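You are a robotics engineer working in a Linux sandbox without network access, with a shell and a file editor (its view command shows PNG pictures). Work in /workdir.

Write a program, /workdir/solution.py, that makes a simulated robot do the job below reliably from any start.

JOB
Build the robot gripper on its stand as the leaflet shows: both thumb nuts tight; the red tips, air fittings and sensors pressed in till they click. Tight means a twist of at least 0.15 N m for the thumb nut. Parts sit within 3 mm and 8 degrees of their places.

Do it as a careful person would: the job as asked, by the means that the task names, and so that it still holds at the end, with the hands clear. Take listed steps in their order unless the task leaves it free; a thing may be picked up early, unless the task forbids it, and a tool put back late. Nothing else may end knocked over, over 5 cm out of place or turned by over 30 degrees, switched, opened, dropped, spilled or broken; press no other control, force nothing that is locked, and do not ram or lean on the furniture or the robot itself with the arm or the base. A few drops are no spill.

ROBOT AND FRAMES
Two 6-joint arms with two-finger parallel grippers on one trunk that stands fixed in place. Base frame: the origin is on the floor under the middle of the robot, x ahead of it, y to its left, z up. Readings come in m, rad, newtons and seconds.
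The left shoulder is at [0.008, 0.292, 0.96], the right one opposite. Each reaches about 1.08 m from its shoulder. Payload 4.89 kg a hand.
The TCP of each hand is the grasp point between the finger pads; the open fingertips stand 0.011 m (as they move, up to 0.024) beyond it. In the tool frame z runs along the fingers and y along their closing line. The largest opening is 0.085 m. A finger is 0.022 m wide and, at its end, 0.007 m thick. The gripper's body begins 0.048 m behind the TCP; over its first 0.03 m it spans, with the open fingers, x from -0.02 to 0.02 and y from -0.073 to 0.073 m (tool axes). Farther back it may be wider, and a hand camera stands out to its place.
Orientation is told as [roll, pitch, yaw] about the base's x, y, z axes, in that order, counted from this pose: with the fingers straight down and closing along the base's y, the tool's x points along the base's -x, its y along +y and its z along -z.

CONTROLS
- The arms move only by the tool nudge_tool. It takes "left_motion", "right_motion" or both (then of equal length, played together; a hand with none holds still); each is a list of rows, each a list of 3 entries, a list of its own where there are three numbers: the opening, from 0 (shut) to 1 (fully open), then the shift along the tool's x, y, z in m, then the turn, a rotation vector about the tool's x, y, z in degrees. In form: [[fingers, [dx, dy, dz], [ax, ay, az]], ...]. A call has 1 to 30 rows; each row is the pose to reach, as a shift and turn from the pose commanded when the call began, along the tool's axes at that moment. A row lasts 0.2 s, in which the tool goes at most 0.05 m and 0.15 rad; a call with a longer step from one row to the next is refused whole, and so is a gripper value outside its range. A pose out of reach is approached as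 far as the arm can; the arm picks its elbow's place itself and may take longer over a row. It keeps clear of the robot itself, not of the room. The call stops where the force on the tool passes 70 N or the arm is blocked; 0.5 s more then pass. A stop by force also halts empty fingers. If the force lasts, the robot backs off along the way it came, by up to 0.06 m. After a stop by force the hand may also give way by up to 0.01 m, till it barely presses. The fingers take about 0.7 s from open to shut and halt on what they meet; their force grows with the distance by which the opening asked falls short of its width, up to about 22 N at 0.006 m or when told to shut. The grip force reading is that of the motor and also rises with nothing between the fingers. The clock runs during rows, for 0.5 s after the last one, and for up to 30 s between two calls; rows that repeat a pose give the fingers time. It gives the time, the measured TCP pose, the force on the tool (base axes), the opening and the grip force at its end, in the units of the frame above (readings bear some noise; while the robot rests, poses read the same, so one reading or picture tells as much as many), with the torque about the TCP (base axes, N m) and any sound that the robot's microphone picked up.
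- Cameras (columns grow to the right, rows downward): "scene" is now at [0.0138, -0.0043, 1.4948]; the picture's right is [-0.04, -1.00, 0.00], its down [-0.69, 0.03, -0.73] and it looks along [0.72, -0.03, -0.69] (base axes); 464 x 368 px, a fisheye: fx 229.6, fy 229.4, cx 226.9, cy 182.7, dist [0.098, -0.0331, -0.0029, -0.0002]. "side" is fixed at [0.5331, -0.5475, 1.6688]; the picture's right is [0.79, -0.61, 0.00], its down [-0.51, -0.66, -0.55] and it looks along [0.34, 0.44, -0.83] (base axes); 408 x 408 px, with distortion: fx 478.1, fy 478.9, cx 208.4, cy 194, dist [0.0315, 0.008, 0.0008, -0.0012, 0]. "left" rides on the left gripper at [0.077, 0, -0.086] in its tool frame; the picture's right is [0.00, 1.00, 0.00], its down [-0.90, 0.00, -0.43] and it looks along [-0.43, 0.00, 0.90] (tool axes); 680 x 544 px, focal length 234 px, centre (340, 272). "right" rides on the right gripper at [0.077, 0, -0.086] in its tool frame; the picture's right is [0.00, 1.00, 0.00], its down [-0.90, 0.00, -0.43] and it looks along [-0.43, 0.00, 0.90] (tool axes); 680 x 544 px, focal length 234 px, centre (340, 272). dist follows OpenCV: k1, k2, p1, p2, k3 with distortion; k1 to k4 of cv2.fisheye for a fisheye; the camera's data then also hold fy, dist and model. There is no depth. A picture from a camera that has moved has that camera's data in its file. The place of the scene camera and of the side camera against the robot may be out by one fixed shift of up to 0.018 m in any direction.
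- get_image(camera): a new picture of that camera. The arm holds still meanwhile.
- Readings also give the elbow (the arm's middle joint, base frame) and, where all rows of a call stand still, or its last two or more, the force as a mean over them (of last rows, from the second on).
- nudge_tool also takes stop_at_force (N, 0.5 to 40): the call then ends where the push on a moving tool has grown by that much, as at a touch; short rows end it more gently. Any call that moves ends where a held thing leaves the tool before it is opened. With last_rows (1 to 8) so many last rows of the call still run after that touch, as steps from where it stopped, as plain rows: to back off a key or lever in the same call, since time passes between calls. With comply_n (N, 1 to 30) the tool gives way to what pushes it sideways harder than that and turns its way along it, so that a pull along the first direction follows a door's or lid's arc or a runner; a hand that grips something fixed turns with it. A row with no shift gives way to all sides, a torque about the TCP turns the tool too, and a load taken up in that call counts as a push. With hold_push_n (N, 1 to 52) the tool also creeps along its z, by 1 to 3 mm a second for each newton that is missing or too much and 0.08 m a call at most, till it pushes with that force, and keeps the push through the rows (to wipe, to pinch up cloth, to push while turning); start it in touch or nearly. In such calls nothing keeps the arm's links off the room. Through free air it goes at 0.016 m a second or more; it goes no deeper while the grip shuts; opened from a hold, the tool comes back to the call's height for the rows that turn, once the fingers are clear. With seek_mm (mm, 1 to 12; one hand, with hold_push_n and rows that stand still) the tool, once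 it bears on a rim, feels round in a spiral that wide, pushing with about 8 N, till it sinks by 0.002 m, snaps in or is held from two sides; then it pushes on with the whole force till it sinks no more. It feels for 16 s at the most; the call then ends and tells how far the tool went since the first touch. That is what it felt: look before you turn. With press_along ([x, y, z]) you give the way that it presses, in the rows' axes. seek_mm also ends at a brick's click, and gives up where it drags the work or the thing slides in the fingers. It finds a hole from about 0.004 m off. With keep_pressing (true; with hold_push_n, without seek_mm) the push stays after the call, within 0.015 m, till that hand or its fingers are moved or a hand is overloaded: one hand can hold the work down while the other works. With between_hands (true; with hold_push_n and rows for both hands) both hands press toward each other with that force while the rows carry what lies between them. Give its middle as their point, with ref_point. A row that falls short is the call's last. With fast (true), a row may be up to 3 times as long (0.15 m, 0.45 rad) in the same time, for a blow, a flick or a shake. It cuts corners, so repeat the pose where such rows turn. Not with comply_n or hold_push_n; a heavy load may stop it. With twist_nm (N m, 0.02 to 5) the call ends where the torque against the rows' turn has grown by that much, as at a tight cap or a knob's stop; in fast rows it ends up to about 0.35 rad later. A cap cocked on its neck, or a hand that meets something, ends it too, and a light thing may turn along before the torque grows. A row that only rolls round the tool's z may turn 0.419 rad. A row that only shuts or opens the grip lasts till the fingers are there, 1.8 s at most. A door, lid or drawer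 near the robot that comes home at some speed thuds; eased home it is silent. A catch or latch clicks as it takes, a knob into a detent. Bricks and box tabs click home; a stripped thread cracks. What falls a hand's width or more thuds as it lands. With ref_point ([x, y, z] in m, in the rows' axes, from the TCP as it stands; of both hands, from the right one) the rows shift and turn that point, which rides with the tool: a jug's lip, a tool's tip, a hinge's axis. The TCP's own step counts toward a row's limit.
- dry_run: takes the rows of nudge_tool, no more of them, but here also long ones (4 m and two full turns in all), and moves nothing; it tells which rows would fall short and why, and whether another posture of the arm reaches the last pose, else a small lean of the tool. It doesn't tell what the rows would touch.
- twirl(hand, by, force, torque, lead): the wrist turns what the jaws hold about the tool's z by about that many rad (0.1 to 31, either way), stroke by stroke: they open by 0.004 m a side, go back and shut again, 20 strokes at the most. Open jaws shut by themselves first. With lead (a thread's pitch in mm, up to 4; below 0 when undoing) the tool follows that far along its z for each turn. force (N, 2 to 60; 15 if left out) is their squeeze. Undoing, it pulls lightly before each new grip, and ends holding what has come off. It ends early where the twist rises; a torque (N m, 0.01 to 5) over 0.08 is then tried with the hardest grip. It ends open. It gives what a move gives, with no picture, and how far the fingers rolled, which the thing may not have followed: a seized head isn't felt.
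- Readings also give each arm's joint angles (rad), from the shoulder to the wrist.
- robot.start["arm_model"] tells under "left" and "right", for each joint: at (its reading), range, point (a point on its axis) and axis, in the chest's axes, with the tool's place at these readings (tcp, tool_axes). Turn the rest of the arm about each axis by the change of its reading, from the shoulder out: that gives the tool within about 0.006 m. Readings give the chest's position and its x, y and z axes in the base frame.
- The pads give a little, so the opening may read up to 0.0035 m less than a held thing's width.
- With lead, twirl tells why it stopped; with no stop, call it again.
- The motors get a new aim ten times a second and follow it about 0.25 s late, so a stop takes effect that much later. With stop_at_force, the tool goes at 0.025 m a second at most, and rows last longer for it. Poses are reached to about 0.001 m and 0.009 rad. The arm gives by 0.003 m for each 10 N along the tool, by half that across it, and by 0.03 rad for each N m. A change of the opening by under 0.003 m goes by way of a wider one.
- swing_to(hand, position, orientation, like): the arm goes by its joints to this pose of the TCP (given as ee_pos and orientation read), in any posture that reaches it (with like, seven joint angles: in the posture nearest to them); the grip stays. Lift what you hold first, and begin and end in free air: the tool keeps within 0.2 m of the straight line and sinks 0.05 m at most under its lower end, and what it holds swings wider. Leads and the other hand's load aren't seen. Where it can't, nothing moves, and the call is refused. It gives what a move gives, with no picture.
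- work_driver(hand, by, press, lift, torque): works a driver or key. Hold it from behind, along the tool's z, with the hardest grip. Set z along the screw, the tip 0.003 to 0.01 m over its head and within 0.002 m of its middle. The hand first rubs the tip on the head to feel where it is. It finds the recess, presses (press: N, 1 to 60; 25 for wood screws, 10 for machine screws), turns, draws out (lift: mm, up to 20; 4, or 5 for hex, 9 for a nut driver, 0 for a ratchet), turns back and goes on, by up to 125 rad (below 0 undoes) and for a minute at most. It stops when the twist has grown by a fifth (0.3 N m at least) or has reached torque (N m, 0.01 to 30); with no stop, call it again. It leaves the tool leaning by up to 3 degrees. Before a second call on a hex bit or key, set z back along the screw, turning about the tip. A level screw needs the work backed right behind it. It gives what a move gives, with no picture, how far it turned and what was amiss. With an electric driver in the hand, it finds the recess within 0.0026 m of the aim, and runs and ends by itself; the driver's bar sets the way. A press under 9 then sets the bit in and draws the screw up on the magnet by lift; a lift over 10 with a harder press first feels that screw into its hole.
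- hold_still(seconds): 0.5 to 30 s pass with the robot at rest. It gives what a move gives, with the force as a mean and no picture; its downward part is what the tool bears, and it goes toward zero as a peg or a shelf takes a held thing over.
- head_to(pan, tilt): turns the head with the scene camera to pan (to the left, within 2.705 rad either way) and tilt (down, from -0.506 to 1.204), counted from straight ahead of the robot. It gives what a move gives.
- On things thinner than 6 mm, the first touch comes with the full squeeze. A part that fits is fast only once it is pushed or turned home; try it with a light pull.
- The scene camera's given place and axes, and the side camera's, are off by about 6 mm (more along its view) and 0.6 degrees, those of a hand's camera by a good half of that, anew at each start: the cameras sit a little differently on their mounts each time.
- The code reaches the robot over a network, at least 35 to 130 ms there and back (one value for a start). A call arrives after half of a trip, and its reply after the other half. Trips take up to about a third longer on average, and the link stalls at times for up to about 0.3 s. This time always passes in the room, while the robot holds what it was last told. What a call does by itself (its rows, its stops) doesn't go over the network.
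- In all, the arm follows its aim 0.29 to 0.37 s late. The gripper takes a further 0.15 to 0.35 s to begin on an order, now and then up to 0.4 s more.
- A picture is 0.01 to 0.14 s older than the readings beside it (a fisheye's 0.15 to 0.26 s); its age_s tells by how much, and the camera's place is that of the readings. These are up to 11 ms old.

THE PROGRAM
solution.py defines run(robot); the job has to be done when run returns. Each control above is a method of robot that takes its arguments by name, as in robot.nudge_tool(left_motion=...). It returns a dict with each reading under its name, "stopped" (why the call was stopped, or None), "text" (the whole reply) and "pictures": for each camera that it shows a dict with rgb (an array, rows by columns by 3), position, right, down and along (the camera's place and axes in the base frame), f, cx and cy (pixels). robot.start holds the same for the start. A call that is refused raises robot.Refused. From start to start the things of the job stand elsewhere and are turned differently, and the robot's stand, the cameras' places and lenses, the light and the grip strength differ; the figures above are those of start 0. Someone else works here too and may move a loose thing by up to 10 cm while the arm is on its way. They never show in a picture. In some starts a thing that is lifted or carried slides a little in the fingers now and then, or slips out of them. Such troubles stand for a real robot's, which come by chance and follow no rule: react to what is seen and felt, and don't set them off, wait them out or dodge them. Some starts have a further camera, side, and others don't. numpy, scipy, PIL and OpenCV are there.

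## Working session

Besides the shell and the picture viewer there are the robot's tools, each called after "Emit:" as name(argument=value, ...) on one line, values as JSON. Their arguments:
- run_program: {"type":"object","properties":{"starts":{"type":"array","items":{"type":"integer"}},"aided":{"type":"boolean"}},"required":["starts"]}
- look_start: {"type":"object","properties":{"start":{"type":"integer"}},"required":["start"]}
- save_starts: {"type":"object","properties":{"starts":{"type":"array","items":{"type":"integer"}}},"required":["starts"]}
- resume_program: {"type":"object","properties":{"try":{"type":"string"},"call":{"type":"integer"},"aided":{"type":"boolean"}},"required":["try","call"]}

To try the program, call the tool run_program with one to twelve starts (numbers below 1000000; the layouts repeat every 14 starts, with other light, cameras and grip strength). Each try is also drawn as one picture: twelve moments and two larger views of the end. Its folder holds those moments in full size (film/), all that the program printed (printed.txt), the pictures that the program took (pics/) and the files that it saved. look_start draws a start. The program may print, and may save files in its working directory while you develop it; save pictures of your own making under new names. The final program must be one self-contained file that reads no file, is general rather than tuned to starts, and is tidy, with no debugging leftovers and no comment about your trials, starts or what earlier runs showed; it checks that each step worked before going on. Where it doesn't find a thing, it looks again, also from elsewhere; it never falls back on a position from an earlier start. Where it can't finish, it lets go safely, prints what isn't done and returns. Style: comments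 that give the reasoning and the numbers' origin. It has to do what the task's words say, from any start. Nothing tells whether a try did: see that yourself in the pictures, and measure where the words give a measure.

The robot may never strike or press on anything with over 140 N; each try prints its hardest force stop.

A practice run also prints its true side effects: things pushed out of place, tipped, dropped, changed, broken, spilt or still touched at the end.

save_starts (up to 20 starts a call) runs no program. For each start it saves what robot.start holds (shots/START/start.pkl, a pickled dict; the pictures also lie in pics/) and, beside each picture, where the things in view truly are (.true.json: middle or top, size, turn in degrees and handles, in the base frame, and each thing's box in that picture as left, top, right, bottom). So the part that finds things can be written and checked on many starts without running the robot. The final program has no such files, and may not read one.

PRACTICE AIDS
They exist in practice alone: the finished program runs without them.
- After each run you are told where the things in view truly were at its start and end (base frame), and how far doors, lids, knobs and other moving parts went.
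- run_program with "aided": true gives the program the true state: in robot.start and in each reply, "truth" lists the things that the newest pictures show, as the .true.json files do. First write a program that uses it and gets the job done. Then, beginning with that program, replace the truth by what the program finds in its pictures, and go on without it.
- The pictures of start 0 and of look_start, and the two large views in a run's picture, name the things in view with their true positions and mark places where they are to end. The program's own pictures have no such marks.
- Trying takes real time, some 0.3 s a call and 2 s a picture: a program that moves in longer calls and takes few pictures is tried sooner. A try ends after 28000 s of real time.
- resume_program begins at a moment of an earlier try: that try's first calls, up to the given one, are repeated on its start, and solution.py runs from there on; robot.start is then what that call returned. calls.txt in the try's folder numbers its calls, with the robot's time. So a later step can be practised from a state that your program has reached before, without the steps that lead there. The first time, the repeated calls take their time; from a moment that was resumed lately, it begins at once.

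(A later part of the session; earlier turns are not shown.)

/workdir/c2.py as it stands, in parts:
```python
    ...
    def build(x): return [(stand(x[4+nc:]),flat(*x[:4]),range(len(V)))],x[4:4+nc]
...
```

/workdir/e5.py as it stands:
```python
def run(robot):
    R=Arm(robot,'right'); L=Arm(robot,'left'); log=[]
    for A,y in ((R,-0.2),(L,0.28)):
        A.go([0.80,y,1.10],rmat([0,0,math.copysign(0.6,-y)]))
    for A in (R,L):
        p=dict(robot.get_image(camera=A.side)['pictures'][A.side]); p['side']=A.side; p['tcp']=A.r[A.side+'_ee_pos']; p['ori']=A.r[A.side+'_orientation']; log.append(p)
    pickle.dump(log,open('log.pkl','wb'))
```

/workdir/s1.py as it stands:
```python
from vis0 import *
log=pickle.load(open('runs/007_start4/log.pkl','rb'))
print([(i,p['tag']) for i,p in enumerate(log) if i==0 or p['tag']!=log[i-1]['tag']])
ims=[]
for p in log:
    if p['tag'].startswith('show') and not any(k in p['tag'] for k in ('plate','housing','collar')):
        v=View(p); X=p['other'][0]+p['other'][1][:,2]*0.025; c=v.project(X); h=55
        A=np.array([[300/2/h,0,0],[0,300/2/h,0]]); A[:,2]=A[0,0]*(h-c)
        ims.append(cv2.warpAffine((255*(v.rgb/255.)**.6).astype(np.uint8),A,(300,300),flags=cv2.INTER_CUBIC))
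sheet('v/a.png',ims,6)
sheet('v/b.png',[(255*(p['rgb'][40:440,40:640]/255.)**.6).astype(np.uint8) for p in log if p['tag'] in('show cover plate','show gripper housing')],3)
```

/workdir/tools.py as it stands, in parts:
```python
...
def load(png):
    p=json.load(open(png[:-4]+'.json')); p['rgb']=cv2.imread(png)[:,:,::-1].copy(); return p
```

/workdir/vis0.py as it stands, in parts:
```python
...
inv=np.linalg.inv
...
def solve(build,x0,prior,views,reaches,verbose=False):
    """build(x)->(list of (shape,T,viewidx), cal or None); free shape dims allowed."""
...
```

View /workdir/v/a.png

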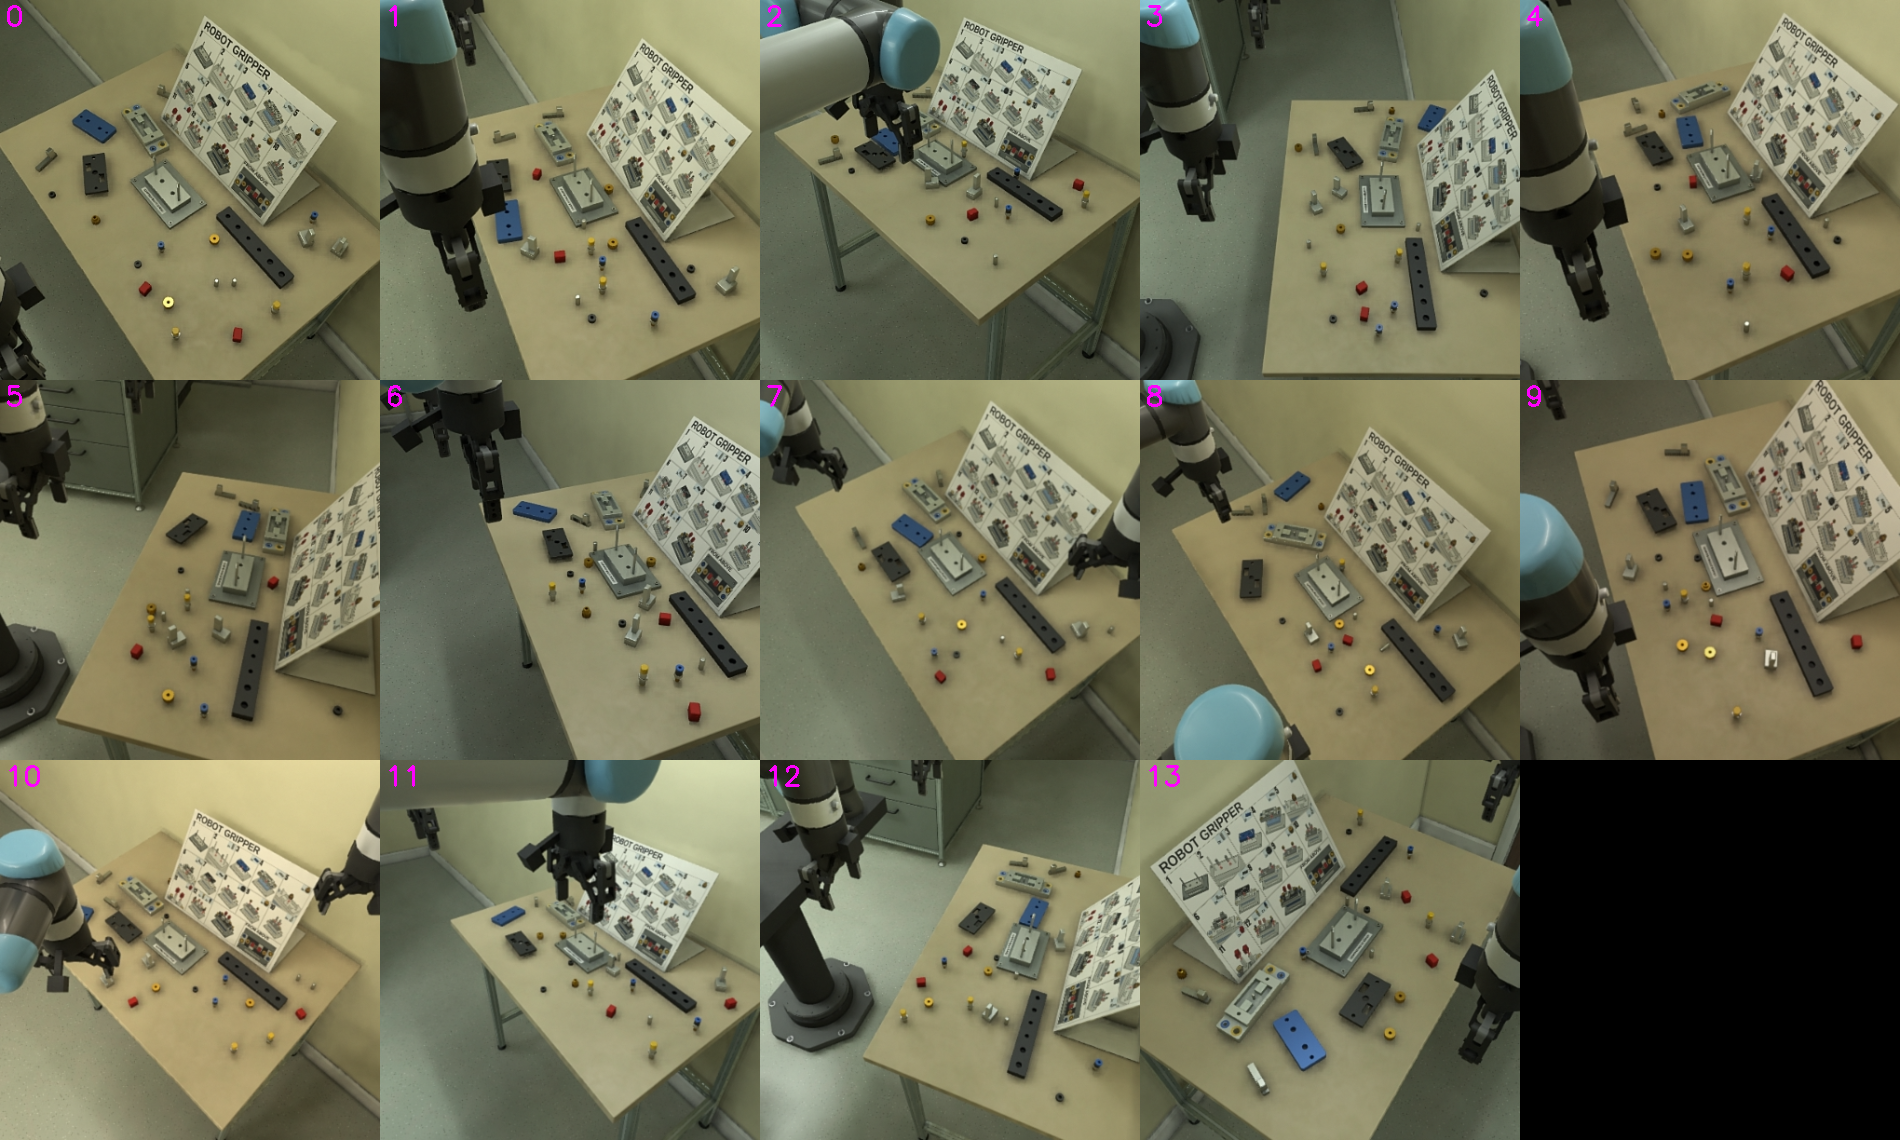

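View /workdir/v/b.png

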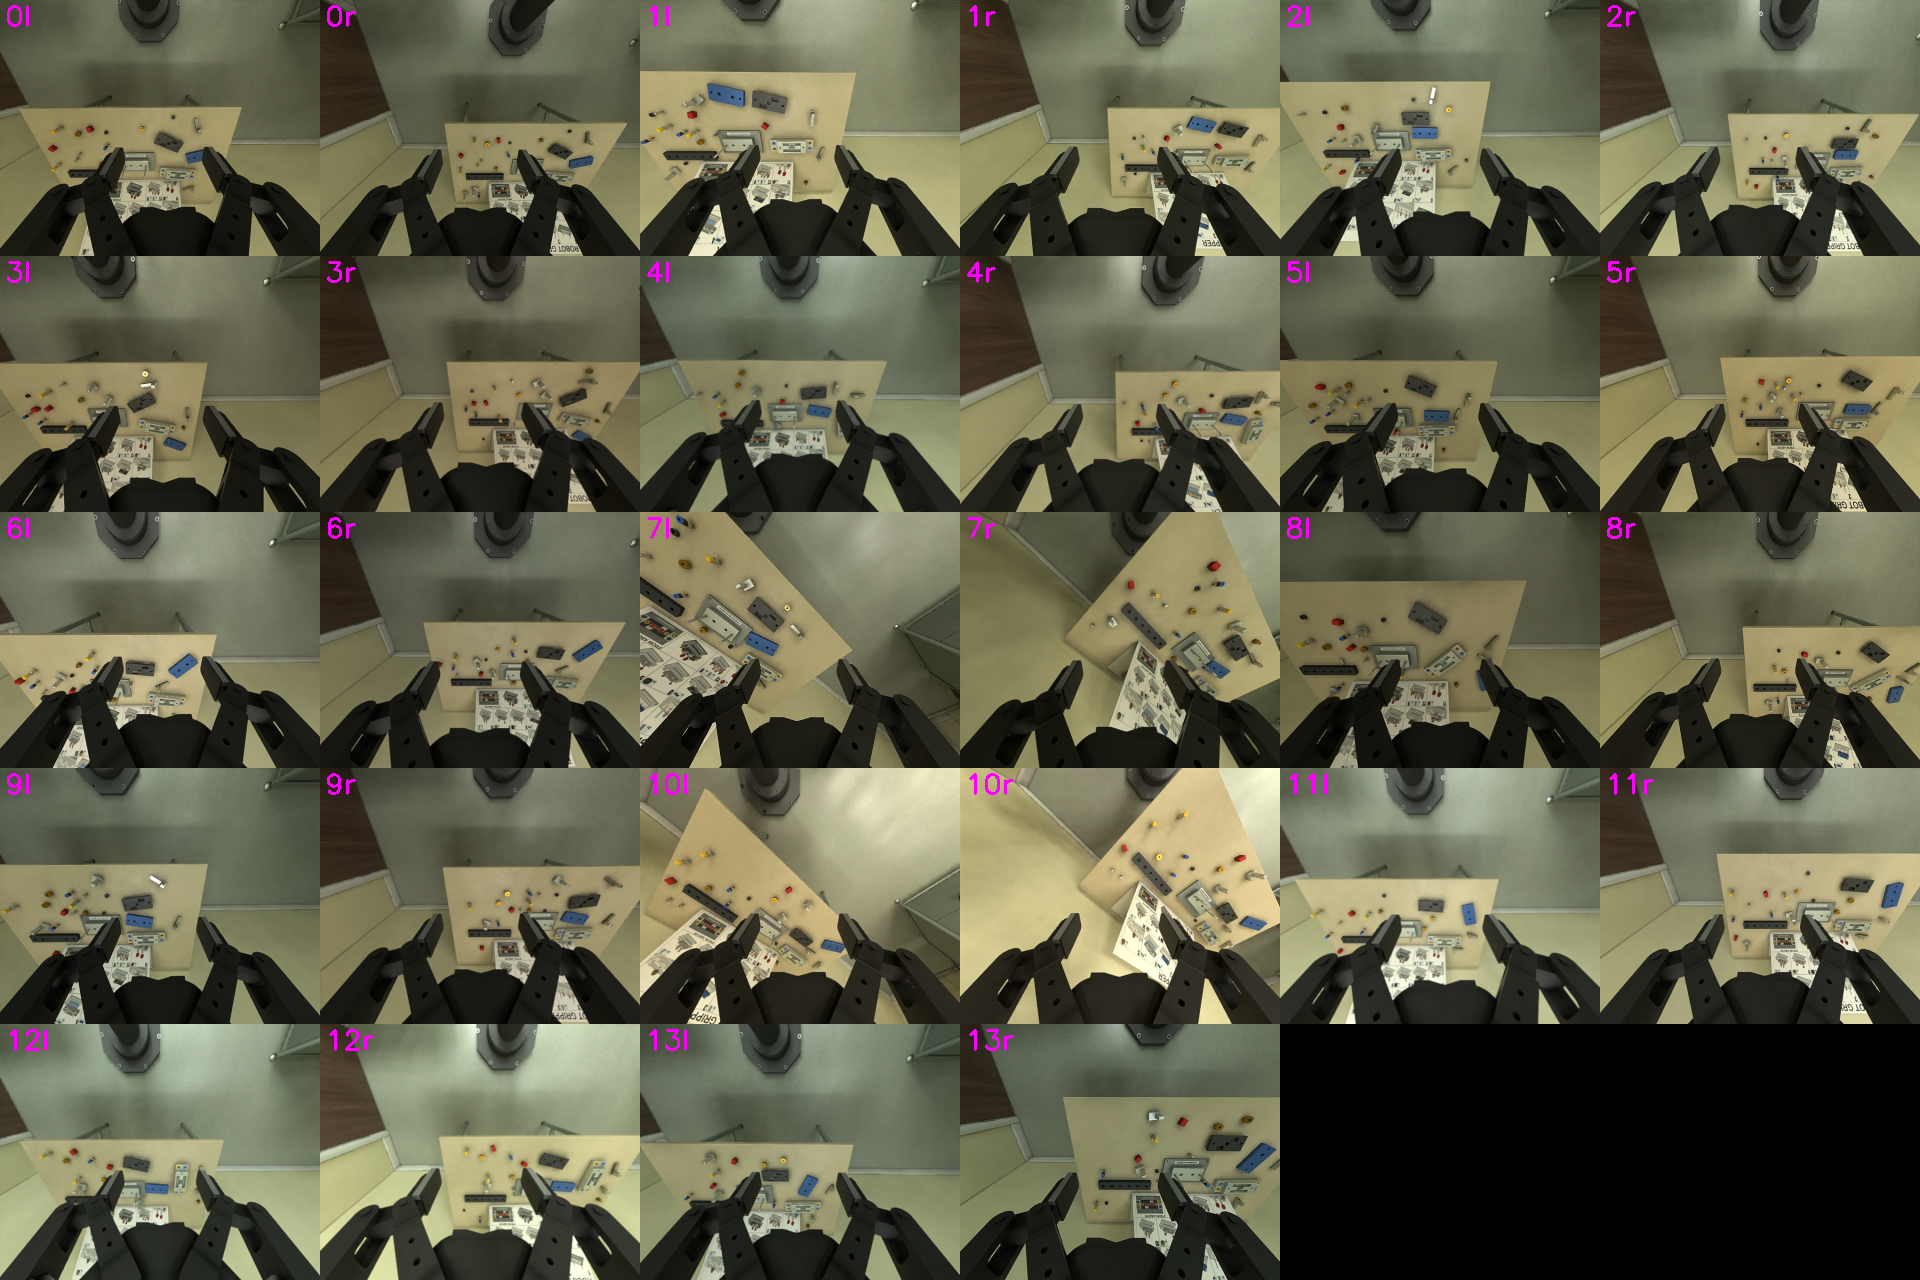

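```bash
mkdir -p /workdir/src /workdir/old && cd /workdir && mv c1.py c2.py e1.py e2.py e3.py e4.py e5.py leaf.py m3.py s1.py old/
cat > src/p0_geo.py <<'E'
import itertools
import math

import cv2
import numpy as np
from numpy.linalg import inv, norm
from scipy.spatial import ConvexHull
from scipy.spatial.transform import Rotation

MM = 1e-3
DEG = math.pi / 180
UP = np.array([0.0, 0.0, 1.0])
DOWN = np.diag([-1.0, 1.0, -1.0])   # the tool's axes at orientation [0, 0, 0]


class Trouble(Exception):
    """A step went wrong; the message says how."""


# ---------------------------------------------------------------- poses (4 x 4, metres)

def spin(w):
    return cv2.Rodrigues(np.asarray(w, float))[0]


def unspin(R):
    return Rotation.from_matrix(R[:3, :3]).as_rotvec()


def frame(R=np.eye(3), p=(0, 0, 0)):
    T = np.eye(4)
    T[:3, :3], T[:3, 3] = R, p
    return T


def flat(x, y, z, yaw=0.0):
    return frame(spin([0, 0, yaw]), (x, y, z))


def twist(v):
    return frame(spin(v[3:6]), v[:3])


def apply(T, X):
    return X @ T[:3, :3].T + T[:3, 3]


def shifted(T, d):
    return frame(T[:3, :3], T[:3, 3] + d)


def raised(T, h):
    return shifted(T, h * UP)


def unit(v):
    return v / (norm(v, axis=-1, keepdims=True) + 1e-12)


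def wrap(a):
    return (a + math.pi) % (2 * math.pi) - math.pi


def apart(A, B):
    """Distance and angle between two poses."""
    return norm(A[:3, 3] - B[:3, 3]), norm(unspin(A[:3, :3].T @ B[:3, :3]))


def tool_axes(yaw, lean=(0, 0)):
    """The tool turned by yaw, its fingers then swung from straight down toward lean (x, y; rad)."""
    return spin([lean[1], -lean[0], 0]) @ spin([0, 0, yaw]) @ DOWN


def yaw_and_lean(T):
    lean = unit(T[:2, 2]) * math.acos(np.clip(-T[2, 2], -1, 1))
    R = tool_axes(0, lean).T @ T[:3, :3]
    return math.atan2(-R[1, 0], R[0, 0]), lean


# ---------------------------------------------------------------- shapes (given in mm)

def rect(x0, x1, y0, y1):
    return np.array([[x0, y0], [x1, y0], [x1, y1], [x0, y1]], float)


def ngon(x, y, d, n=12):
    a = np.arange(n) * 2 * np.pi / n
    return np.stack([x + d / 2 * np.cos(a), y + d / 2 * np.sin(a)], 1)


def spaced(a, b, step):
    """Evenly spread points between a and b, about step apart."""
    a, b = np.asarray(a, float), np.asarray(b, float)
    n = max(1, round(norm(b - a) / step))
    return a + np.multiply.outer((np.arange(n) + 0.5) / n, b - a)


def depth_in(planes, P):
    """Signed distance of points from convex solids (rows of 14 planes); short at corners."""
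    return (P @ planes[..., :3].reshape(-1, 3).T - planes[..., 3].ravel()).reshape(len(P), -1, 14).max(2)


class Shape:
    """A thing made of upright prisms: its edges to fit, its coloured skin and its solids."""

    def __init__(self, step=1.5):
        self.step = step
        self.points, self.tangents = np.zeros((0, 3)), np.zeros((0, 3))
        self.skin, self.paint = np.zeros((0, 3)), np.zeros(0, int)
        self.corners, self.planes = np.zeros((0, 3)), np.zeros((0, 14, 4))
        self.rounds = []

    def edge(self, P, T):
        self.points = np.vstack([self.points, P * MM])
        self.tangents = np.vstack([self.tangents, np.broadcast_to(T, P.shape)])
        return self

    def line(self, a, b):
        return self.edge(spaced(a, b, self.step), unit(np.subtract(b, a)))

    def loop(self, poly, z):
        for a, b in zip(poly, np.roll(poly, -1, 0)):
            self.line([*a, z], [*b, z])
        return self

    def ring(self, x, y, d, z):
        P = ngon(0, 0, d, max(12, round(np.pi * d / self.step)))
        return self.edge(np.c_[P + [x, y], np.full(len(P), z)], unit(np.c_[-P[:, 1], P[:, 0], 0 * P[:, 0]]))

    def solid(self, corners):
        planes = np.unique(ConvexHull(corners * MM).equations.round(7), axis=0) * [1, 1, 1, -1]
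        self.planes = np.concatenate([self.planes, np.resize(planes, (1, 14, 4))])
        self.corners = np.vstack([self.corners, corners * MM])
        return self

    def prism(self, poly, z0, z1, paint=None):
        self.solid(np.array([[*p, z] for p in poly for z in (z0, z1)]))
        if paint is not None:
            step = 2 * self.step
            rim = np.vstack([spaced(a, b, step) for a, b in zip(poly, np.roll(poly, -1, 0))])
            lid = np.array(list(itertools.product(*(spaced(c.min(), c.max(), step) for c in poly.T))))
            lid = lid[[cv2.pointPolygonTest(poly.astype(np.float32), tuple(p), True) > 0.7 for p in lid]]
            P = np.array([[*p, z] for p in rim for z in spaced(z0, z1, step)]
                         + [[*p, z] for p in lid for z in (z0, z1)])
            self.skin = np.vstack([self.skin, P * MM])
            self.paint = np.r_[self.paint, [paint] * len(P)]
        return self

    def box(self, x0, x1, y0, y1, z0, z1, paint=None, sides=True):
        poly = rect(x0, x1, y0, y1)
        self.prism(poly, z0, z1, paint).loop(poly, z1)
        if sides:
            self.loop(poly, z0)
            for p in poly:
                self.line([*p, z0], [*p, z1])
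        return self

    def rod(self, x, y, d, z0, z1, paint=None):
        self.rounds.append((x, y, d / 2, spaced(z0, z1, self.step)))
        return self.prism(ngon(x, y, d), z0, z1, paint).ring(x, y, d, z0).ring(x, y, d, z1)

    def solids_at(self, T):
        n = self.planes[..., :3] @ T[:3, :3].T
        return np.concatenate([n, (self.planes[..., 3] + n @ T[:3, 3])[..., None]], 2)

    def edges(self, eye):
        """Points and tangents of the edges seen from eye, with the outlines of round pieces."""
        P, T = [self.points], [self.tangents]
        for x, y, r, z in self.rounds:
            d = eye[:2] / MM - [x, y]
            for side in (-1, 1):
                a = math.atan2(d[1], d[0]) + side * math.acos(r / max(r, norm(d)))
                P.append(np.c_[0 * z + x + r * math.cos(a), 0 * z + y + r * math.sin(a), z] * MM)
                T.append(np.tile(UP, (len(z), 1)))
        P, T = np.vstack(P), np.vstack(T)
        seen = ~hidden(self.planes, P, eye)
        return P[seen], T[seen]


def hidden(planes, P, eye):
    """Whether a solid lies between each point and the eye. The solids are shrunk by 0.25 mm so
    that a point on a face that is turned to the eye counts as seen."""
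    normals, offsets = planes[..., :3].reshape(-1, 3), planes[..., 3].ravel() - 0.25 * MM
    a = (P @ normals.T - offsets).reshape(len(P), len(planes), 14)
    b = (normals @ eye - offsets).reshape(1, len(planes), 14)
    t = a / np.where(a == b, 1e-9, a - b)
    enters = np.where(a > 0, np.where(b > 0, 2, t), 0).max(2)
    leaves = np.where((a <= 0) & (b > 0), t, 1).min(2)
    return (enters < leaves).any(1)


E
cat > src/p1_parts.py <<'E'
# ---------------------------------------------------------------- the stand and what is fixed round it
# Sizes are measured from close pictures. The stand's frame: origin on the table under its middle,
# x along its studs, y toward the leaflet.

TABLE_Z = 0.74
METAL, DARK, RED, BLUE, YELLOW = range(5)


def stand_shape():
    s = Shape(2.5).box(-84.3, 84.3, -54.4, 54.4, 0, 9.4, sides=False)
    s.box(-57.6, 57.6, -27.65, 27.65, 9.4, 29.5, sides=False)
    for a in (-1, 1):
        s.ring(22 * a, 0, 11.05, 29.5).rod(47 * a, 0, 5.75, 29.5, 102.2)
        for b in (-1, 1):
            s.ring(76 * a, 46 * b, 8.75, 13).ring(76 * a, 46 * b, 4.2, 13)
    return s


def room_shape():
    s = Shape()
    s.prism(rect(-450, 450, -300, 320), -60, 0)                     # table
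    s.prism(rect(-2000, 2000, 320, 600), -700, 2000)                # wall
    s.prism(rect(120, 360, 40, 100), 0, 19)                         # strip with six holes
    s.solid(np.array([[x, y, z] for x in (-212, 212)                # leaflet on its easel
                      for y, z in ((102, -1), (243, 287), (300, 287), (300, -1))]))
    return s


STAND, ROOM = stand_shape(), room_shape()


E
cat > src/p2_view.py <<'E'
# ---------------------------------------------------------------- pictures

# The hand camera in the tool's frame, as the robot's description gives it: 25.4 degrees toward
# the fingers. Its axes are the picture's right, down and along.
CAMERA = frame(spin([-0.3487, -0.3505, 1.5428]), [0.077, 0, -0.086])
# Spread of a camera's true mount (shift, turn) and focal length about the given ones.
MOUNT_SPREAD = np.array([5 * MM] * 3 + [0.01] * 3 + [0.003])


class Lens:
    """A hand's camera: its data, and the correction that calibration finds for them."""

    def __init__(self, picture):
        self.f = picture["f"]
        self.centre = np.array([picture["cx"], picture["cy"]]) - 0.5
        self.size = np.array(picture["rgb"].shape[1::-1])
        self.fix = np.zeros(7)


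class Sight:
    """The geometry of a hand camera's picture from one pose of the tool."""

    def __init__(self, lens, tool):
        self.lens, self.tool = lens, tool

    def pose(self):
        return self.tool @ CAMERA @ twist(self.lens.fix)

    def eye(self):
        return self.pose()[:3, 3]

    def project(self, X):
        C = self.pose()
        c = (X - C[:3, 3]) @ C[:3, :3]
        return c[..., :2] / np.maximum(c[..., 2:], MM) * self.lens.f * (1 + self.lens.fix[6]) + self.lens.centre

    def shows(self, uv):
        """Whether pixels lie in the picture and clear of the open fingers, which fill its lower
        corners from 43 px under its middle on and leave a gap 150 px wide."""
        u, v = np.moveaxis(uv - self.lens.centre, -1, 0)
        return (np.abs(uv - self.lens.size / 2) < self.lens.size / 2 - 4).all(-1) \
            & ((v < 36) | ((np.abs(u) < 66) & (v < 150)))


def sample(image, uv):
    flat_uv = uv.reshape(-1, uv.shape[-2], 2).astype(np.float32)
    values = cv2.remap(image, flat_uv, None, cv2.INTER_LINEAR, borderMode=cv2.BORDER_REPLICATE)
    return values.reshape(uv.shape[:-1] + image.shape[2:])


class View(Sight):
    """A picture of a hand camera."""

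    def __init__(self, lens, tool, rgb):
        super().__init__(lens, tool)
        self.rgb = rgb
        # The square root makes the grain about equally strong in dark and in bright places.
        self.tone = cv2.GaussianBlur(np.sqrt(rgb.astype(np.float32) + 4), (0, 0), 0.6)

    def outline(self, shape, T, cover=None):
        """The thing's edge points that this picture shows (own frame), their pixels and normals."""
        P, tangents = shape.edges(apply(inv(T), self.eye()))
        X = apply(T, P)
        uv = self.project(X)
        along = unit(self.project(X + tangents @ T[:3, :3].T * 1e-4) - uv)
        keep = self.shows(uv)
        if cover is not None and len(cover):
            keep &= ~hidden(cover, X, self.eye())
        return P[keep], uv[keep], along[keep, ::-1] * [-1, 1]

    def nearest_edge(self, uv, normal, reach):
        """For each pixel, how far along its normal the next clear edge lies, and a weight."""
        steps = np.arange(-reach - 1, reach + 1.01, 0.5)
        line = uv[:, None] + steps[:, None] * normal[:, None]
        aside = (normal[:, ::-1] * [1, -1])[:, None]
        profile = sum(sample(self.tone, line + k * aside) for k in (-1, 0, 1)) / 3
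        slope, steps = norm(profile[:, 2:] - profile[:, :-2], axis=2), steps[2:-2]
        before, here, after = slope[:, :-2], slope[:, 1:-1], slope[:, 2:]
        merit = ((here >= before) & (here >= after)) * here / (here + 0.6) * np.exp(-0.5 * (steps / reach) ** 2)
        best = np.arange(len(uv)), merit.argmax(1)
        a, b, c = before[best], here[best], after[best]
        offset = steps[best[1]] + 0.25 * (a - c) / np.minimum(a - 2 * b + c, -1e-6)
        return offset, (merit[best] > 0) * b ** 2 / (b ** 2 + 0.3 ** 2)


def fit(shape, pose_of, start, spread, views, reaches, cover=None):
    """Moves the numbers x till the edges of shape at pose_of(x) lie on edges of the pictures
    (Gauss-Newton, strays weighted down). spread says how far x may be from start, reaches how
    many pixels each round searches. Returns x and the share of the edges that were found."""
    start, spread = np.array(start, float), np.array(spread, float)
    x, found = start.copy(), 0.0
    for reach in reaches:
        T, matches = pose_of(x), []
        for view in views:
            P, uv, normal = view.outline(shape, T, cover)
            if len(P):
                offset, weight = view.nearest_edge(uv, normal, reach)
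                matches.append((view, P, uv + offset[:, None] * normal, normal, weight))
        if not matches:
            return x, 0.0

        def misfit(y):
            Ty = pose_of(y)
            return np.concatenate([((v.project(apply(Ty, P)) - uv) * n).sum(1) for v, P, uv, n, _ in matches])

        weight, error = np.concatenate([m[4] for m in matches]), misfit(x)
        J = np.stack([(misfit(x + d) - error) / d.sum() for d in np.diag(spread * 1e-4)], 1)
        left = error
        for _ in range(6):
            w = weight / (1 + (left / max(0.4, reach / 4)) ** 2)
            step = np.linalg.solve(J.T @ (w[:, None] * J) + np.diag(spread ** -2),
                                   (start - x) / spread ** 2 - J.T @ (w * error))
            left = error + J @ step
        x, found = x + step, np.mean(weight * np.exp(-left ** 2))
    pose_of(x)
    return x, found


def fit_stand(start, views, reaches, height_spread=1e-5):
    """The stand's x, y, z and yaw. The cameras' mounts are fitted along with them."""
    lenses = list({id(v.lens): v.lens for v in views}.values())

    def pose_of(x):
        for lens, fix in zip(lenses, x[4:].reshape(-1, 7)):
            lens.fix = fix
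        return flat(*x[:4])

    x, found = fit(STAND, pose_of, np.concatenate([start] + [lens.fix for lens in lenses]),
                   np.r_[0.02, 0.02, height_spread, 0.1, np.tile(MOUNT_SPREAD, len(lenses))], views, reaches)
    return x[:4], found


def stand_guesses(view, count=4):
    """Places where the outlines of the stand's base and block, each seen square from above at
    its own height, best match the picture's edges. Directions enter doubled, so that the side
    on which an edge is brighter doesn't matter."""
    cell, corner = 3 * MM, np.array([0.3, -0.6])
    grid = corner + np.moveaxis(np.mgrid[:330, :400], 0, -1) * cell
    fields = []
    for z in (9.4 * MM, 29.5 * MM):
        uv = view.project(np.dstack([grid, np.full(grid.shape[:2], TABLE_Z + z)]))
        top = sample(view.tone, uv)
        g = cv2.Sobel(top, -1, 0, 1, scale=1 / 8) + 1j * cv2.Sobel(top, -1, 1, 0, scale=1 / 8)
        doubled = (g ** 2).sum(2)
        doubled *= view.shows(uv) / (np.abs(doubled) + 0.04)
        fields.append((z, [cv2.GaussianBlur(c.astype(np.float32), (0, 0), 0.8) for c in (doubled.real, doubled.imag)]))
    best, turn = np.zeros(grid.shape[:2]), np.zeros(grid.shape[:2])
    for yaw in np.arange(-180, 0, 3) * DEG:
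        score = 1.0
        for z, field in fields:
            level = np.abs(STAND.points[:, 2] - z) < MM
            P, T = (A[level] @ spin([0, 0, yaw]).T for A in (STAND.points, STAND.tangents))
            kernel = np.zeros((71, 71), complex)
            np.add.at(kernel, tuple(np.round(P[:, :2] / cell + 35).astype(int).T), -(T[:, 0] + 1j * T[:, 1]) ** 2 / len(P))
            score = score * np.maximum(0, cv2.filter2D(field[0], -1, kernel.real) + cv2.filter2D(field[1], -1, kernel.imag))
        turn[score > best] = yaw
        best = np.maximum(best, score)
    guesses = []
    for _ in range(count):
        at = np.unravel_index(best.argmax(), best.shape)
        guesses.append(np.r_[grid[at], TABLE_Z, turn[at]])
        best[norm(grid - grid[at], axis=2) < 15 * MM] = 0
    return guesses


E
cat > t1.py <<'E'
import pickle,time
exec(''.join(open(f'src/{n}.py').read() for n in ('p0_geo','p1_parts','p2_view')))
np.set_printoptions(suppress=True,precision=4,linewidth=170)
def tool(p,o): return frame(Rotation.from_euler('xyz',o).as_matrix()@DOWN,p)
for i in range(14):
    s=pickle.load(open(f'shots/{i}/start.pkl','rb')); t=time.time()
    V=[View(Lens(s['pictures'][k]),tool(s[k+'_ee_pos'],s[k+'_orientation']),s['pictures'][k]['rgb']) for k in ('left','right')]
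    R=[]
    for v in V:
        for g in stand_guesses(v):
            for w in V: w.lens.fix=np.zeros(7)
            x,f=fit_stand(g,V,[6,4,3,2,2]); R.append((f,x))
    R.sort(key=lambda r:-r[0]); print(i,[round(r[0],2) for r in R],R[0][1][:2],np.degrees(R[0][1][3]).round(1),round(time.time()-t,1))
E
python3 t1.py
```

```text
0 [np.float64(0.82), np.float64(0.54), np.float64(0.53), np.float64(0.42), np.float64(0.41), np.float64(0.4), np.float64(0.38), np.float64(0.37)] [ 0.8507 -0.0353] -88.9 14.6
1 [np.float64(0.85), np.float64(0.36), np.float64(0.32), np.float64(0.3), np.float64(0.3), np.float64(0.29), np.float64(0.29), np.float64(0.26)] [0.8501 0.1066] -90.6 14.8
2 [np.float64(0.8), np.float64(0.42), np.float64(0.42), np.float64(0.36), np.float64(0.32), np.float64(0.31), np.float64(0.26), np.float64(0.23)] [0.8549 0.0642] -89.8 14.7
3 [np.float64(0.46), np.float64(0.44), np.float64(0.4), np.float64(0.39), np.float64(0.39), np.float64(0.37), np.float64(0.31), np.float64(0.26)] [1.0349 0.4898] -118.1 14.7
4 [np.float64(0.66), np.float64(0.48), np.float64(0.44), np.float64(0.4), np.float64(0.37), np.float64(0.35), np.float64(0.28), np.float64(0.13)] [0.8456 0.009 ] -89.8 14.4
5 [np.float64(0.41), np.float64(0.39), np.float64(0.35), np.float64(0.33), np.float64(0.31), np.float64(0.31), np.float64(0.28), np.float64(0.22)] [0.9518 0.2325] -89.7 14.8
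6 [np.float64(0.41), np.float64(0.38), np.float64(0.34), np.float64(0.34), np.float64(0.28), np.float64(0.27), np.float64(0.26), np.float64(0.24)] [0.9202 0.2653] -96.9 14.9
7 [np.float64(0.85), np.float64(0.59), np.float64(0.56), np.float64(0.5), np.float64(0.47), np.float64(0.4), np.float64(0.37), np.float64(0.28)] [0.7153 0.1466] -135.0 15.2
8 [np.float64(0.84), np.float64(0.41), np.float64(0.39), np.float64(0.38), np.float64(0.35), np.float64(0.33), np.float64(0.33), np.float64(0.28)] [0.8523 0.1623] -89.7 15.1
9 [np.float64(0.43), np.float64(0.41), np.float64(0.37), np.float64(0.37), np.float64(0.33), np.float64(0.28), np.float64(0.25), np.float64(0.21)] [0.9925 0.2774] -88.5 14.8
10 [np.float64(0.54), np.float64(0.42), np.float64(0.4), np.float64(0.37), np.float64(0.33), np.float64(0.31), np.float64(0.27), np.float64(0.25)] [0.7886 0.0723] -135.2 15.5
11 [np.float64(0.76), np.float64(0.53), np.float64(0.4), np.float64(0.39), np.float64(0.32), np.float64(0.24), np.float64(0.24), np.float64(0.21)] [0.8491 0.0115] -89.4 15.0
12 [np.float64(0.46), np.float64(0.37), np.float64(0.36), np.float64(0.31), np.float64(0.28), np.float64(0.28), np.float64(0.27), np.float64(0.24)] [ 1.0669 -0.0641] -87.1 14.7
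13 [np.float64(0.44), np.float64(0.44), np.float64(0.36), np.float64(0.31), np.float64(0.25), np.float64(0.23), np.float64(0.23), np.float64(0.21)] [ 1.0468 -0.1423] -175.2 14.7
```

```bash
cd /workdir && cat > src/p4_arm.py <<'E'
# ---------------------------------------------------------------- the arms

# Links from robot.start["arm_model"]: upper arm, forearm, the wrist's offset toward the robot's
# middle, the step between its last two joints, and from there to the TCP.
UPPER, FORE, OFFSET, STEP, TO_TCP = 0.425, 0.392, 0.134, 0.1, 0.242
ROLL_LIMIT = 2.9        # the last joint ends at 3.05 rad
FULL = 0.085            # the widest opening
ROW_SHIFT, ROW_TURN = 0.045, 0.14   # a little under what a row may do


def tip_depth(width):
    """How far the fingertips stand beyond the TCP: 11 mm open, 24 mm shut. They swing on 57 mm links."""
    return math.sqrt(57.15 ** 2 - (37.06 - (FULL - width) / MM / 2) ** 2) * MM - 32.8 * MM


def gripper_balls(width):
    """Balls (x, y, z, radius; tool frame) that cover the gripper at this opening, and its camera."""
    half, tip = width / MM / 2, tip_depth(width) / MM
    # Cuts through a finger: distance from its tip, half its breadth, its inner and outer face.
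    cuts = np.array([(0, 11, half, half + 7.5), (6, 11, half, half + 14), (33, 11, half, half + 17),
                     (37, 19.5, half, half + 20), (51, 19.5, half * 0.7, half + 32),
                     (63, 20, 0, min(half + 44, 75)), (tip + 78, 20, 0, 62 + half * 0.3)])
    balls = []
    for back in (0, 3, 6, 11, 16, 21, 27, 33, 37, 44, 51, 57, 63, 72, 82, 92):
        breadth, inner, outer = (np.interp(back, cuts[:, 0], c) for c in cuts.T[1:])
        rim = [(x, y) for x in np.linspace(-breadth, breadth, 5) for y in (inner, outer)]
        rim += [(x, y) for x in (-breadth, breadth) for y in spaced(inner, outer, 12)]
        balls += [(x, y * side, tip - back, 0) for x, y in rim for side in (-1, 1)]
    balls += [(0, 0, z, 44) for z in (-112, -150, -195, -242, -268)]
    balls += [(82, y, -98, 29) for y in (-8, 8)] + [(55, 0, -112, 24)]
    return np.array(balls) * MM


def gap(balls, solids):
    """The smallest distance between balls and solids, as far as it is under 0.1 m."""
    low, high = balls[:, :3].min(0), balls[:, :3].max(0)
    near = depth_in(solids, (low + high)[None] / 2)[0] < norm(high - low) / 2 + balls[:, 3].max() + 0.1
    return min(0.1, (depth_in(solids[near], balls[:, :3]) - balls[:, 3:]).min()) if near.any() else 0.1


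def balls_at(T, balls):
    return np.c_[apply(T, balls[:, :3]), balls[:, 3]]


class Hand:
    """One arm: what it can reach, where it is, and its moves."""

    def __init__(self, robot, side):
        self.robot, self.side = robot, side
        self.outward = 1 if side == "left" else -1
        self.shoulder = np.add(robot.start["chest position"], robot.start["arm_model"][side]["point"][0])
        self.lens = Lens(robot.start["pictures"][side])
        self.read(robot.start)
        self.aim = self.pose        # the commanded pose, from which rows count
        self.opening = self.width

    def read(self, reply):
        turn = Rotation.from_euler("xyz", reply[self.side + "_orientation"]).as_matrix()
        self.pose = frame(turn @ DOWN, reply[self.side + "_ee_pos"])
        self.width = reply[self.side + "_width"]
        self.force = np.array(reply[self.side + "_wrist_force"])
        self.reply = reply

    # -- kinematics

    def posture(self, T):
        """For a pose of the TCP: the arm's length to spare, its heading, its last joint's angle,
        and the way to the second wrist joint in the arm's plane."""
        wrist = T[:3, 3] - TO_TCP * T[:3, 2] - self.shoulder
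        heading = math.atan2(wrist[1], wrist[0]) + self.outward * math.asin(OFFSET / max(OFFSET, norm(wrist[:2])))
        across = np.array([-math.sin(heading), math.cos(heading), 0])
        step = unit(np.cross(T[:3, 2], across))
        span = wrist - STEP * step + self.outward * OFFSET * across
        return UPPER + FORE - norm(span), heading, math.atan2(step @ T[:3, 1], -step @ T[:3, 0]), span

    def slack(self, T):
        """Reach to spare at a pose; below 0 where the arm can't take it or would be folded tight."""
        spare, _, roll, _ = self.posture(T)
        return spare if abs(roll) < ROLL_LIMIT and spare < 0.53 else -1.0

    def link_balls(self, T):
        spare, heading, _, span = self.posture(T)
        out = self.outward * np.array([-math.sin(heading), math.cos(heading), 0])
        length, along = min(norm(span), UPPER + FORE), unit(span)
        x = (length ** 2 + UPPER ** 2 - FORE ** 2) / (2 * length)
        lift = unit(UP - along[2] * along)
        elbow = self.shoulder + x * along + math.sqrt(max(0, UPPER ** 2 - x ** 2)) * lift
        first = self.shoulder + span
        second, third = first - OFFSET * out, T[:3, 3] - TO_TCP * T[:3, 2]
        joints = [first + 0.025 * out, (first + second) / 2, second, (second + third) / 2]
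        return np.array([[*p, 0.048] for p in joints + list(spaced(elbow, first, 0.06))] + [[*elbow, 0.07]])

    def clearance(self, T, solids, balls):
        return min(gap(balls_at(T, balls), solids), gap(self.link_balls(T), solids))

    def line(self, A, B):
        """Poses from A to B, a row apart, turning the way round that the last joint allows."""
        (yaw_a, lean_a), (yaw_b, lean_b) = yaw_and_lean(A), yaw_and_lean(B)
        (_, head_a, roll_a, _), (_, head_b, roll_b, _) = self.posture(A), self.posture(B)
        about = head_b - head_a - (roll_b - roll_a)
        turn = about + wrap(yaw_b - yaw_a - about)
        shift = B[:3, 3] - A[:3, 3]
        rows = max(1, math.ceil(max(norm(shift) / ROW_SHIFT, math.hypot(turn, norm(lean_b - lean_a)) / ROW_TURN * 1.05)))
        return [frame(tool_axes(yaw_a + k * turn, lean_a + k * (lean_b - lean_a)), A[:3, 3] + k * shift)
                for k in np.arange(1, rows + 1) / rows]

    # -- moves

    def play(self, poses, **options):
        """One call of nudge_tool through these poses. Returns why it was stopped, or None."""
        steps = [inv(self.aim) @ T for T in poses]
        rows = [[min(1.0, self.opening / FULL), T[:3, 3].tolist(), np.degrees(unspin(T)).tolist()] for T in steps]
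        self.read(self.robot.nudge_tool(**{self.side + "_motion": rows}, **options))
        stopped = self.reply["stopped"]
        distance, angle = apart(poses[-1], self.pose)
        if stopped or "hold_push_n" in options or distance > 4 * MM or angle > 2 * DEG:
            self.aim = self.pose
        else:
            # The arm stops up to 1 mm and 0.5 degrees beside its aim, anew at each move, so a
            # reading tells only a part of how far the reckoned aim has drifted.
            drift = inv(poses[-1]) @ self.pose
            self.aim = poses[-1] @ twist(0.3 * np.r_[drift[:3, 3], unspin(drift)])
        return stopped

    def follow(self, poses):
        """Goes through poses in free air, in calls of at most 20 rows (under half a turn)."""
        for part in np.array_split(np.array(poses), math.ceil(len(poses) / 20)):
            stopped = self.play(list(part))
            if stopped:
                raise Trouble(f"{self.side} arm {stopped}")
        if apart(self.pose, poses[-1])[0] > 0.012:
            raise Trouble(f"{self.side} arm fell short of its aim")

    def go(self, T):
        self.follow(self.line(self.aim, T))

    def view(self):
        return View(self.lens, self.pose, self.robot.get_image(camera=self.side)["pictures"][self.side]["rgb"])


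E
cat > t2.py <<'E'
import pickle,time
exec(''.join(open(f'src/{n}.py').read() for n in ('p0_geo','p1_parts','p2_view','p4_arm')))
np.set_printoptions(suppress=True,precision=4,linewidth=170)
class R: pass
for i in (0,7):
    r=R(); r.start=pickle.load(open(f'shots/{i}/start.pkl','rb'))
    for side in ('left','right'):
        h=Hand(r,side); print(h.posture(h.pose),r.start[side+'_joint angles'],r.start[side+'_elbow']); print(h.link_balls(h.pose)[[0,2,-1]], np.array(r.start['arm_model'][side]['point'])[[4,5]]+[0,0,.96])
        print(h.posture(frame(tool_axes(0.5),h.pose[:3,3]))[2])
        T=frame(tool_axes(2.5,(.3,.1)),h.pose[:3,3]); print(yaw_and_lean(T))
        T2=frame(tool_axes(-2.0,(-.3,.3)),h.pose[:3,3]+.1); L=h.line(T,T2); print([round(h.posture(x)[2],1) for x in L], max(apart(a,b)[1] for a,b in zip(L,L[1:])))
b=gripper_balls(0.03); print(b.shape, tip_depth(0),tip_depth(.085))
S=np.concatenate([ROOM.solids_at(flat(.7153,.1466,.74,-135*DEG)),STAND.solids_at(flat(.7153,.1466,.74,-135*DEG))])
T=frame(tool_axes(.428),[0.7143, -0.1795, 1.0913]); t=time.time(); print(h.clearance(T,S,b),time.time()-t)
print(depth_in(S,h.link_balls(T)[:,:3])[:,1]-h.link_balls(T)[:,3])
E
python3 t2.py; nproc; python3 -c "import numpy; numpy.show_config()" | grep -i -E "name|thread" | head
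```

```text
(np.float64(0.21507502463322659), -0.38350348462579753, -0.38350348462579753, array([ 0.4526, -0.1826,  0.3523])) [0.384, 0.239, 0.0, 1.487, 1.726, 1.571, 0.384] [0.1522, 0.3774, 1.3714]
[[0.5222 0.2605 1.3123 0.048 ]
 [0.4627 0.113  1.3123 0.048 ]
 [0.1536 0.3822 1.3729 0.07  ]] [[0.5101 0.231  1.3123]
 [0.4626 0.1132 1.3123]]
-0.8835034846257975
(2.5, array([0.3, 0.1]))
[-2.8, -2.7, -2.5, -2.4, -2.3, -2.1, -2.0, -1.9, -1.7, -1.6, -1.5, -1.3, -1.2, -1.1, -0.9, -0.8, -0.7, -0.5, -0.4, -0.3, -0.1, -0.0, 0.1, 0.3, 0.4, 0.5, 0.7, 0.8, 0.9, 1.0, 1.2, 1.3, 1.4, 1.6, 1.7] 0.1315112744392325
(np.float64(0.3116438427235262), -0.04953023866951961, -0.049530238669519604, array([ 0.3023, -0.015 ,  0.4047])) [-0.051, -0.211, 0.0, 1.81, 1.599, 1.571, -0.051] [-0.0253, -0.4109, 1.3766]
[[ 0.3613 -0.4601  1.3647  0.048 ]
 [ 0.3691 -0.3012  1.3647  0.048 ]
 [-0.0289 -0.4157  1.3755  0.07  ]] [[ 0.3629 -0.4282  1.3647]
 [ 0.3693 -0.3014  1.3647]]
-0.5495302386695196
(2.5, array([0.3, 0.1]))
[-2.5, -2.3, -2.2, -2.1, -1.9, -1.8, -1.7, -1.5, -1.4, -1.3, -1.1, -1.0, -0.9, -0.7, -0.6, -0.5, -0.4, -0.2, -0.1, 0.0, 0.2, 0.3, 0.4, 0.6, 0.7, 0.8, 0.9, 1.1, 1.2, 1.3, 1.5, 1.6, 1.7, 1.8, 2.0] 0.1315112744392325
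(np.float64(0.21880687720289504), 0.21787894095175322, 0.2178789409517532, array([0.4897, 0.1084, 0.326 ])) [-0.218, 0.283, 0.0, 1.499, 1.782, 1.571, -0.218] [0.1746, 0.4395, 1.3665]
[[0.5444 0.5528 1.286  0.048 ]
 [0.5788 0.3976 1.286  0.048 ]
 [0.1756 0.4456 1.3682 0.07  ]] [[0.5514 0.5217 1.2859]
 [0.5788 0.3977 1.2859]]
-0.28212105904824675
(2.5, array([0.3, 0.1]))
[-2.2, -2.0, -1.9, -1.8, -1.6, -1.5, -1.4, -1.3, -1.1, -1.0, -0.9, -0.7, -0.6, -0.5, -0.4, -0.2, -0.1, 0.0, 0.1, 0.3, 0.4, 0.5, 0.7, 0.8, 0.9, 1.0, 1.2, 1.3, 1.4, 1.5, 1.7, 1.8, 1.9, 2.0, 2.2] 0.1315112744392325
(np.float64(0.2695190444360277), 0.2478878041945097, 0.2478878041945097, array([0.4127, 0.1045, 0.3442])) [0.248, 0.098, 0.0, 1.674, 1.773, 1.571, 0.248] [0.0985, -0.403, 1.3834]
[[ 0.479  -0.3398  1.3042  0.048 ]
 [ 0.44   -0.1856  1.3042  0.048 ]
 [ 0.1006 -0.4098  1.3829  0.07  ]] [[ 0.4711 -0.3089  1.3042]
 [ 0.4399 -0.1857  1.3042]]
-0.2521121958054903
(2.5, array([0.3, 0.1]))
[-2.1, -2.0, -1.9, -1.7, -1.6, -1.5, -1.4, -1.2, -1.1, -1.0, -0.8, -0.7, -0.6, -0.5, -0.3, -0.2, -0.1, 0.0, 0.2, 0.3, 0.4, 0.6, 0.7, 0.8, 0.9, 1.1, 1.2, 1.3, 1.4, 1.6, 1.7, 1.8, 1.9, 2.1, 2.2] 0.1315112744392325
(484, 4) 0.02409049920680957 0.010704929605735491
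-0.028041331400651195 0.0006029605865478516
[-0.028   0.0465  0.1008  0.0714  0.2056  0.1728  0.14    0.1071  0.0743  0.0415  0.0086  0.2   ]
2
      "name": "gcc",
      "name": "cython",
      "name": "gcc",
      "name": "scipy-openblas",
      "openblas configuration": "OpenBLAS 0.3.30  USE64BITINT DYNAMIC_ARCH NO_AFFINITY Haswell MAX_THREADS=64",
      "name": "scipy-openblas",
      "openblas configuration": "OpenBLAS 0.3.30  USE64BITINT DYNAMIC_ARCH NO_AFFINITY Haswell MAX_THREADS=64",
numpy/__config__.py:155: UserWarning: Install `pyyaml` for better output
  warnings.warn("Install `pyyaml` for better output", stacklevel=1)
```

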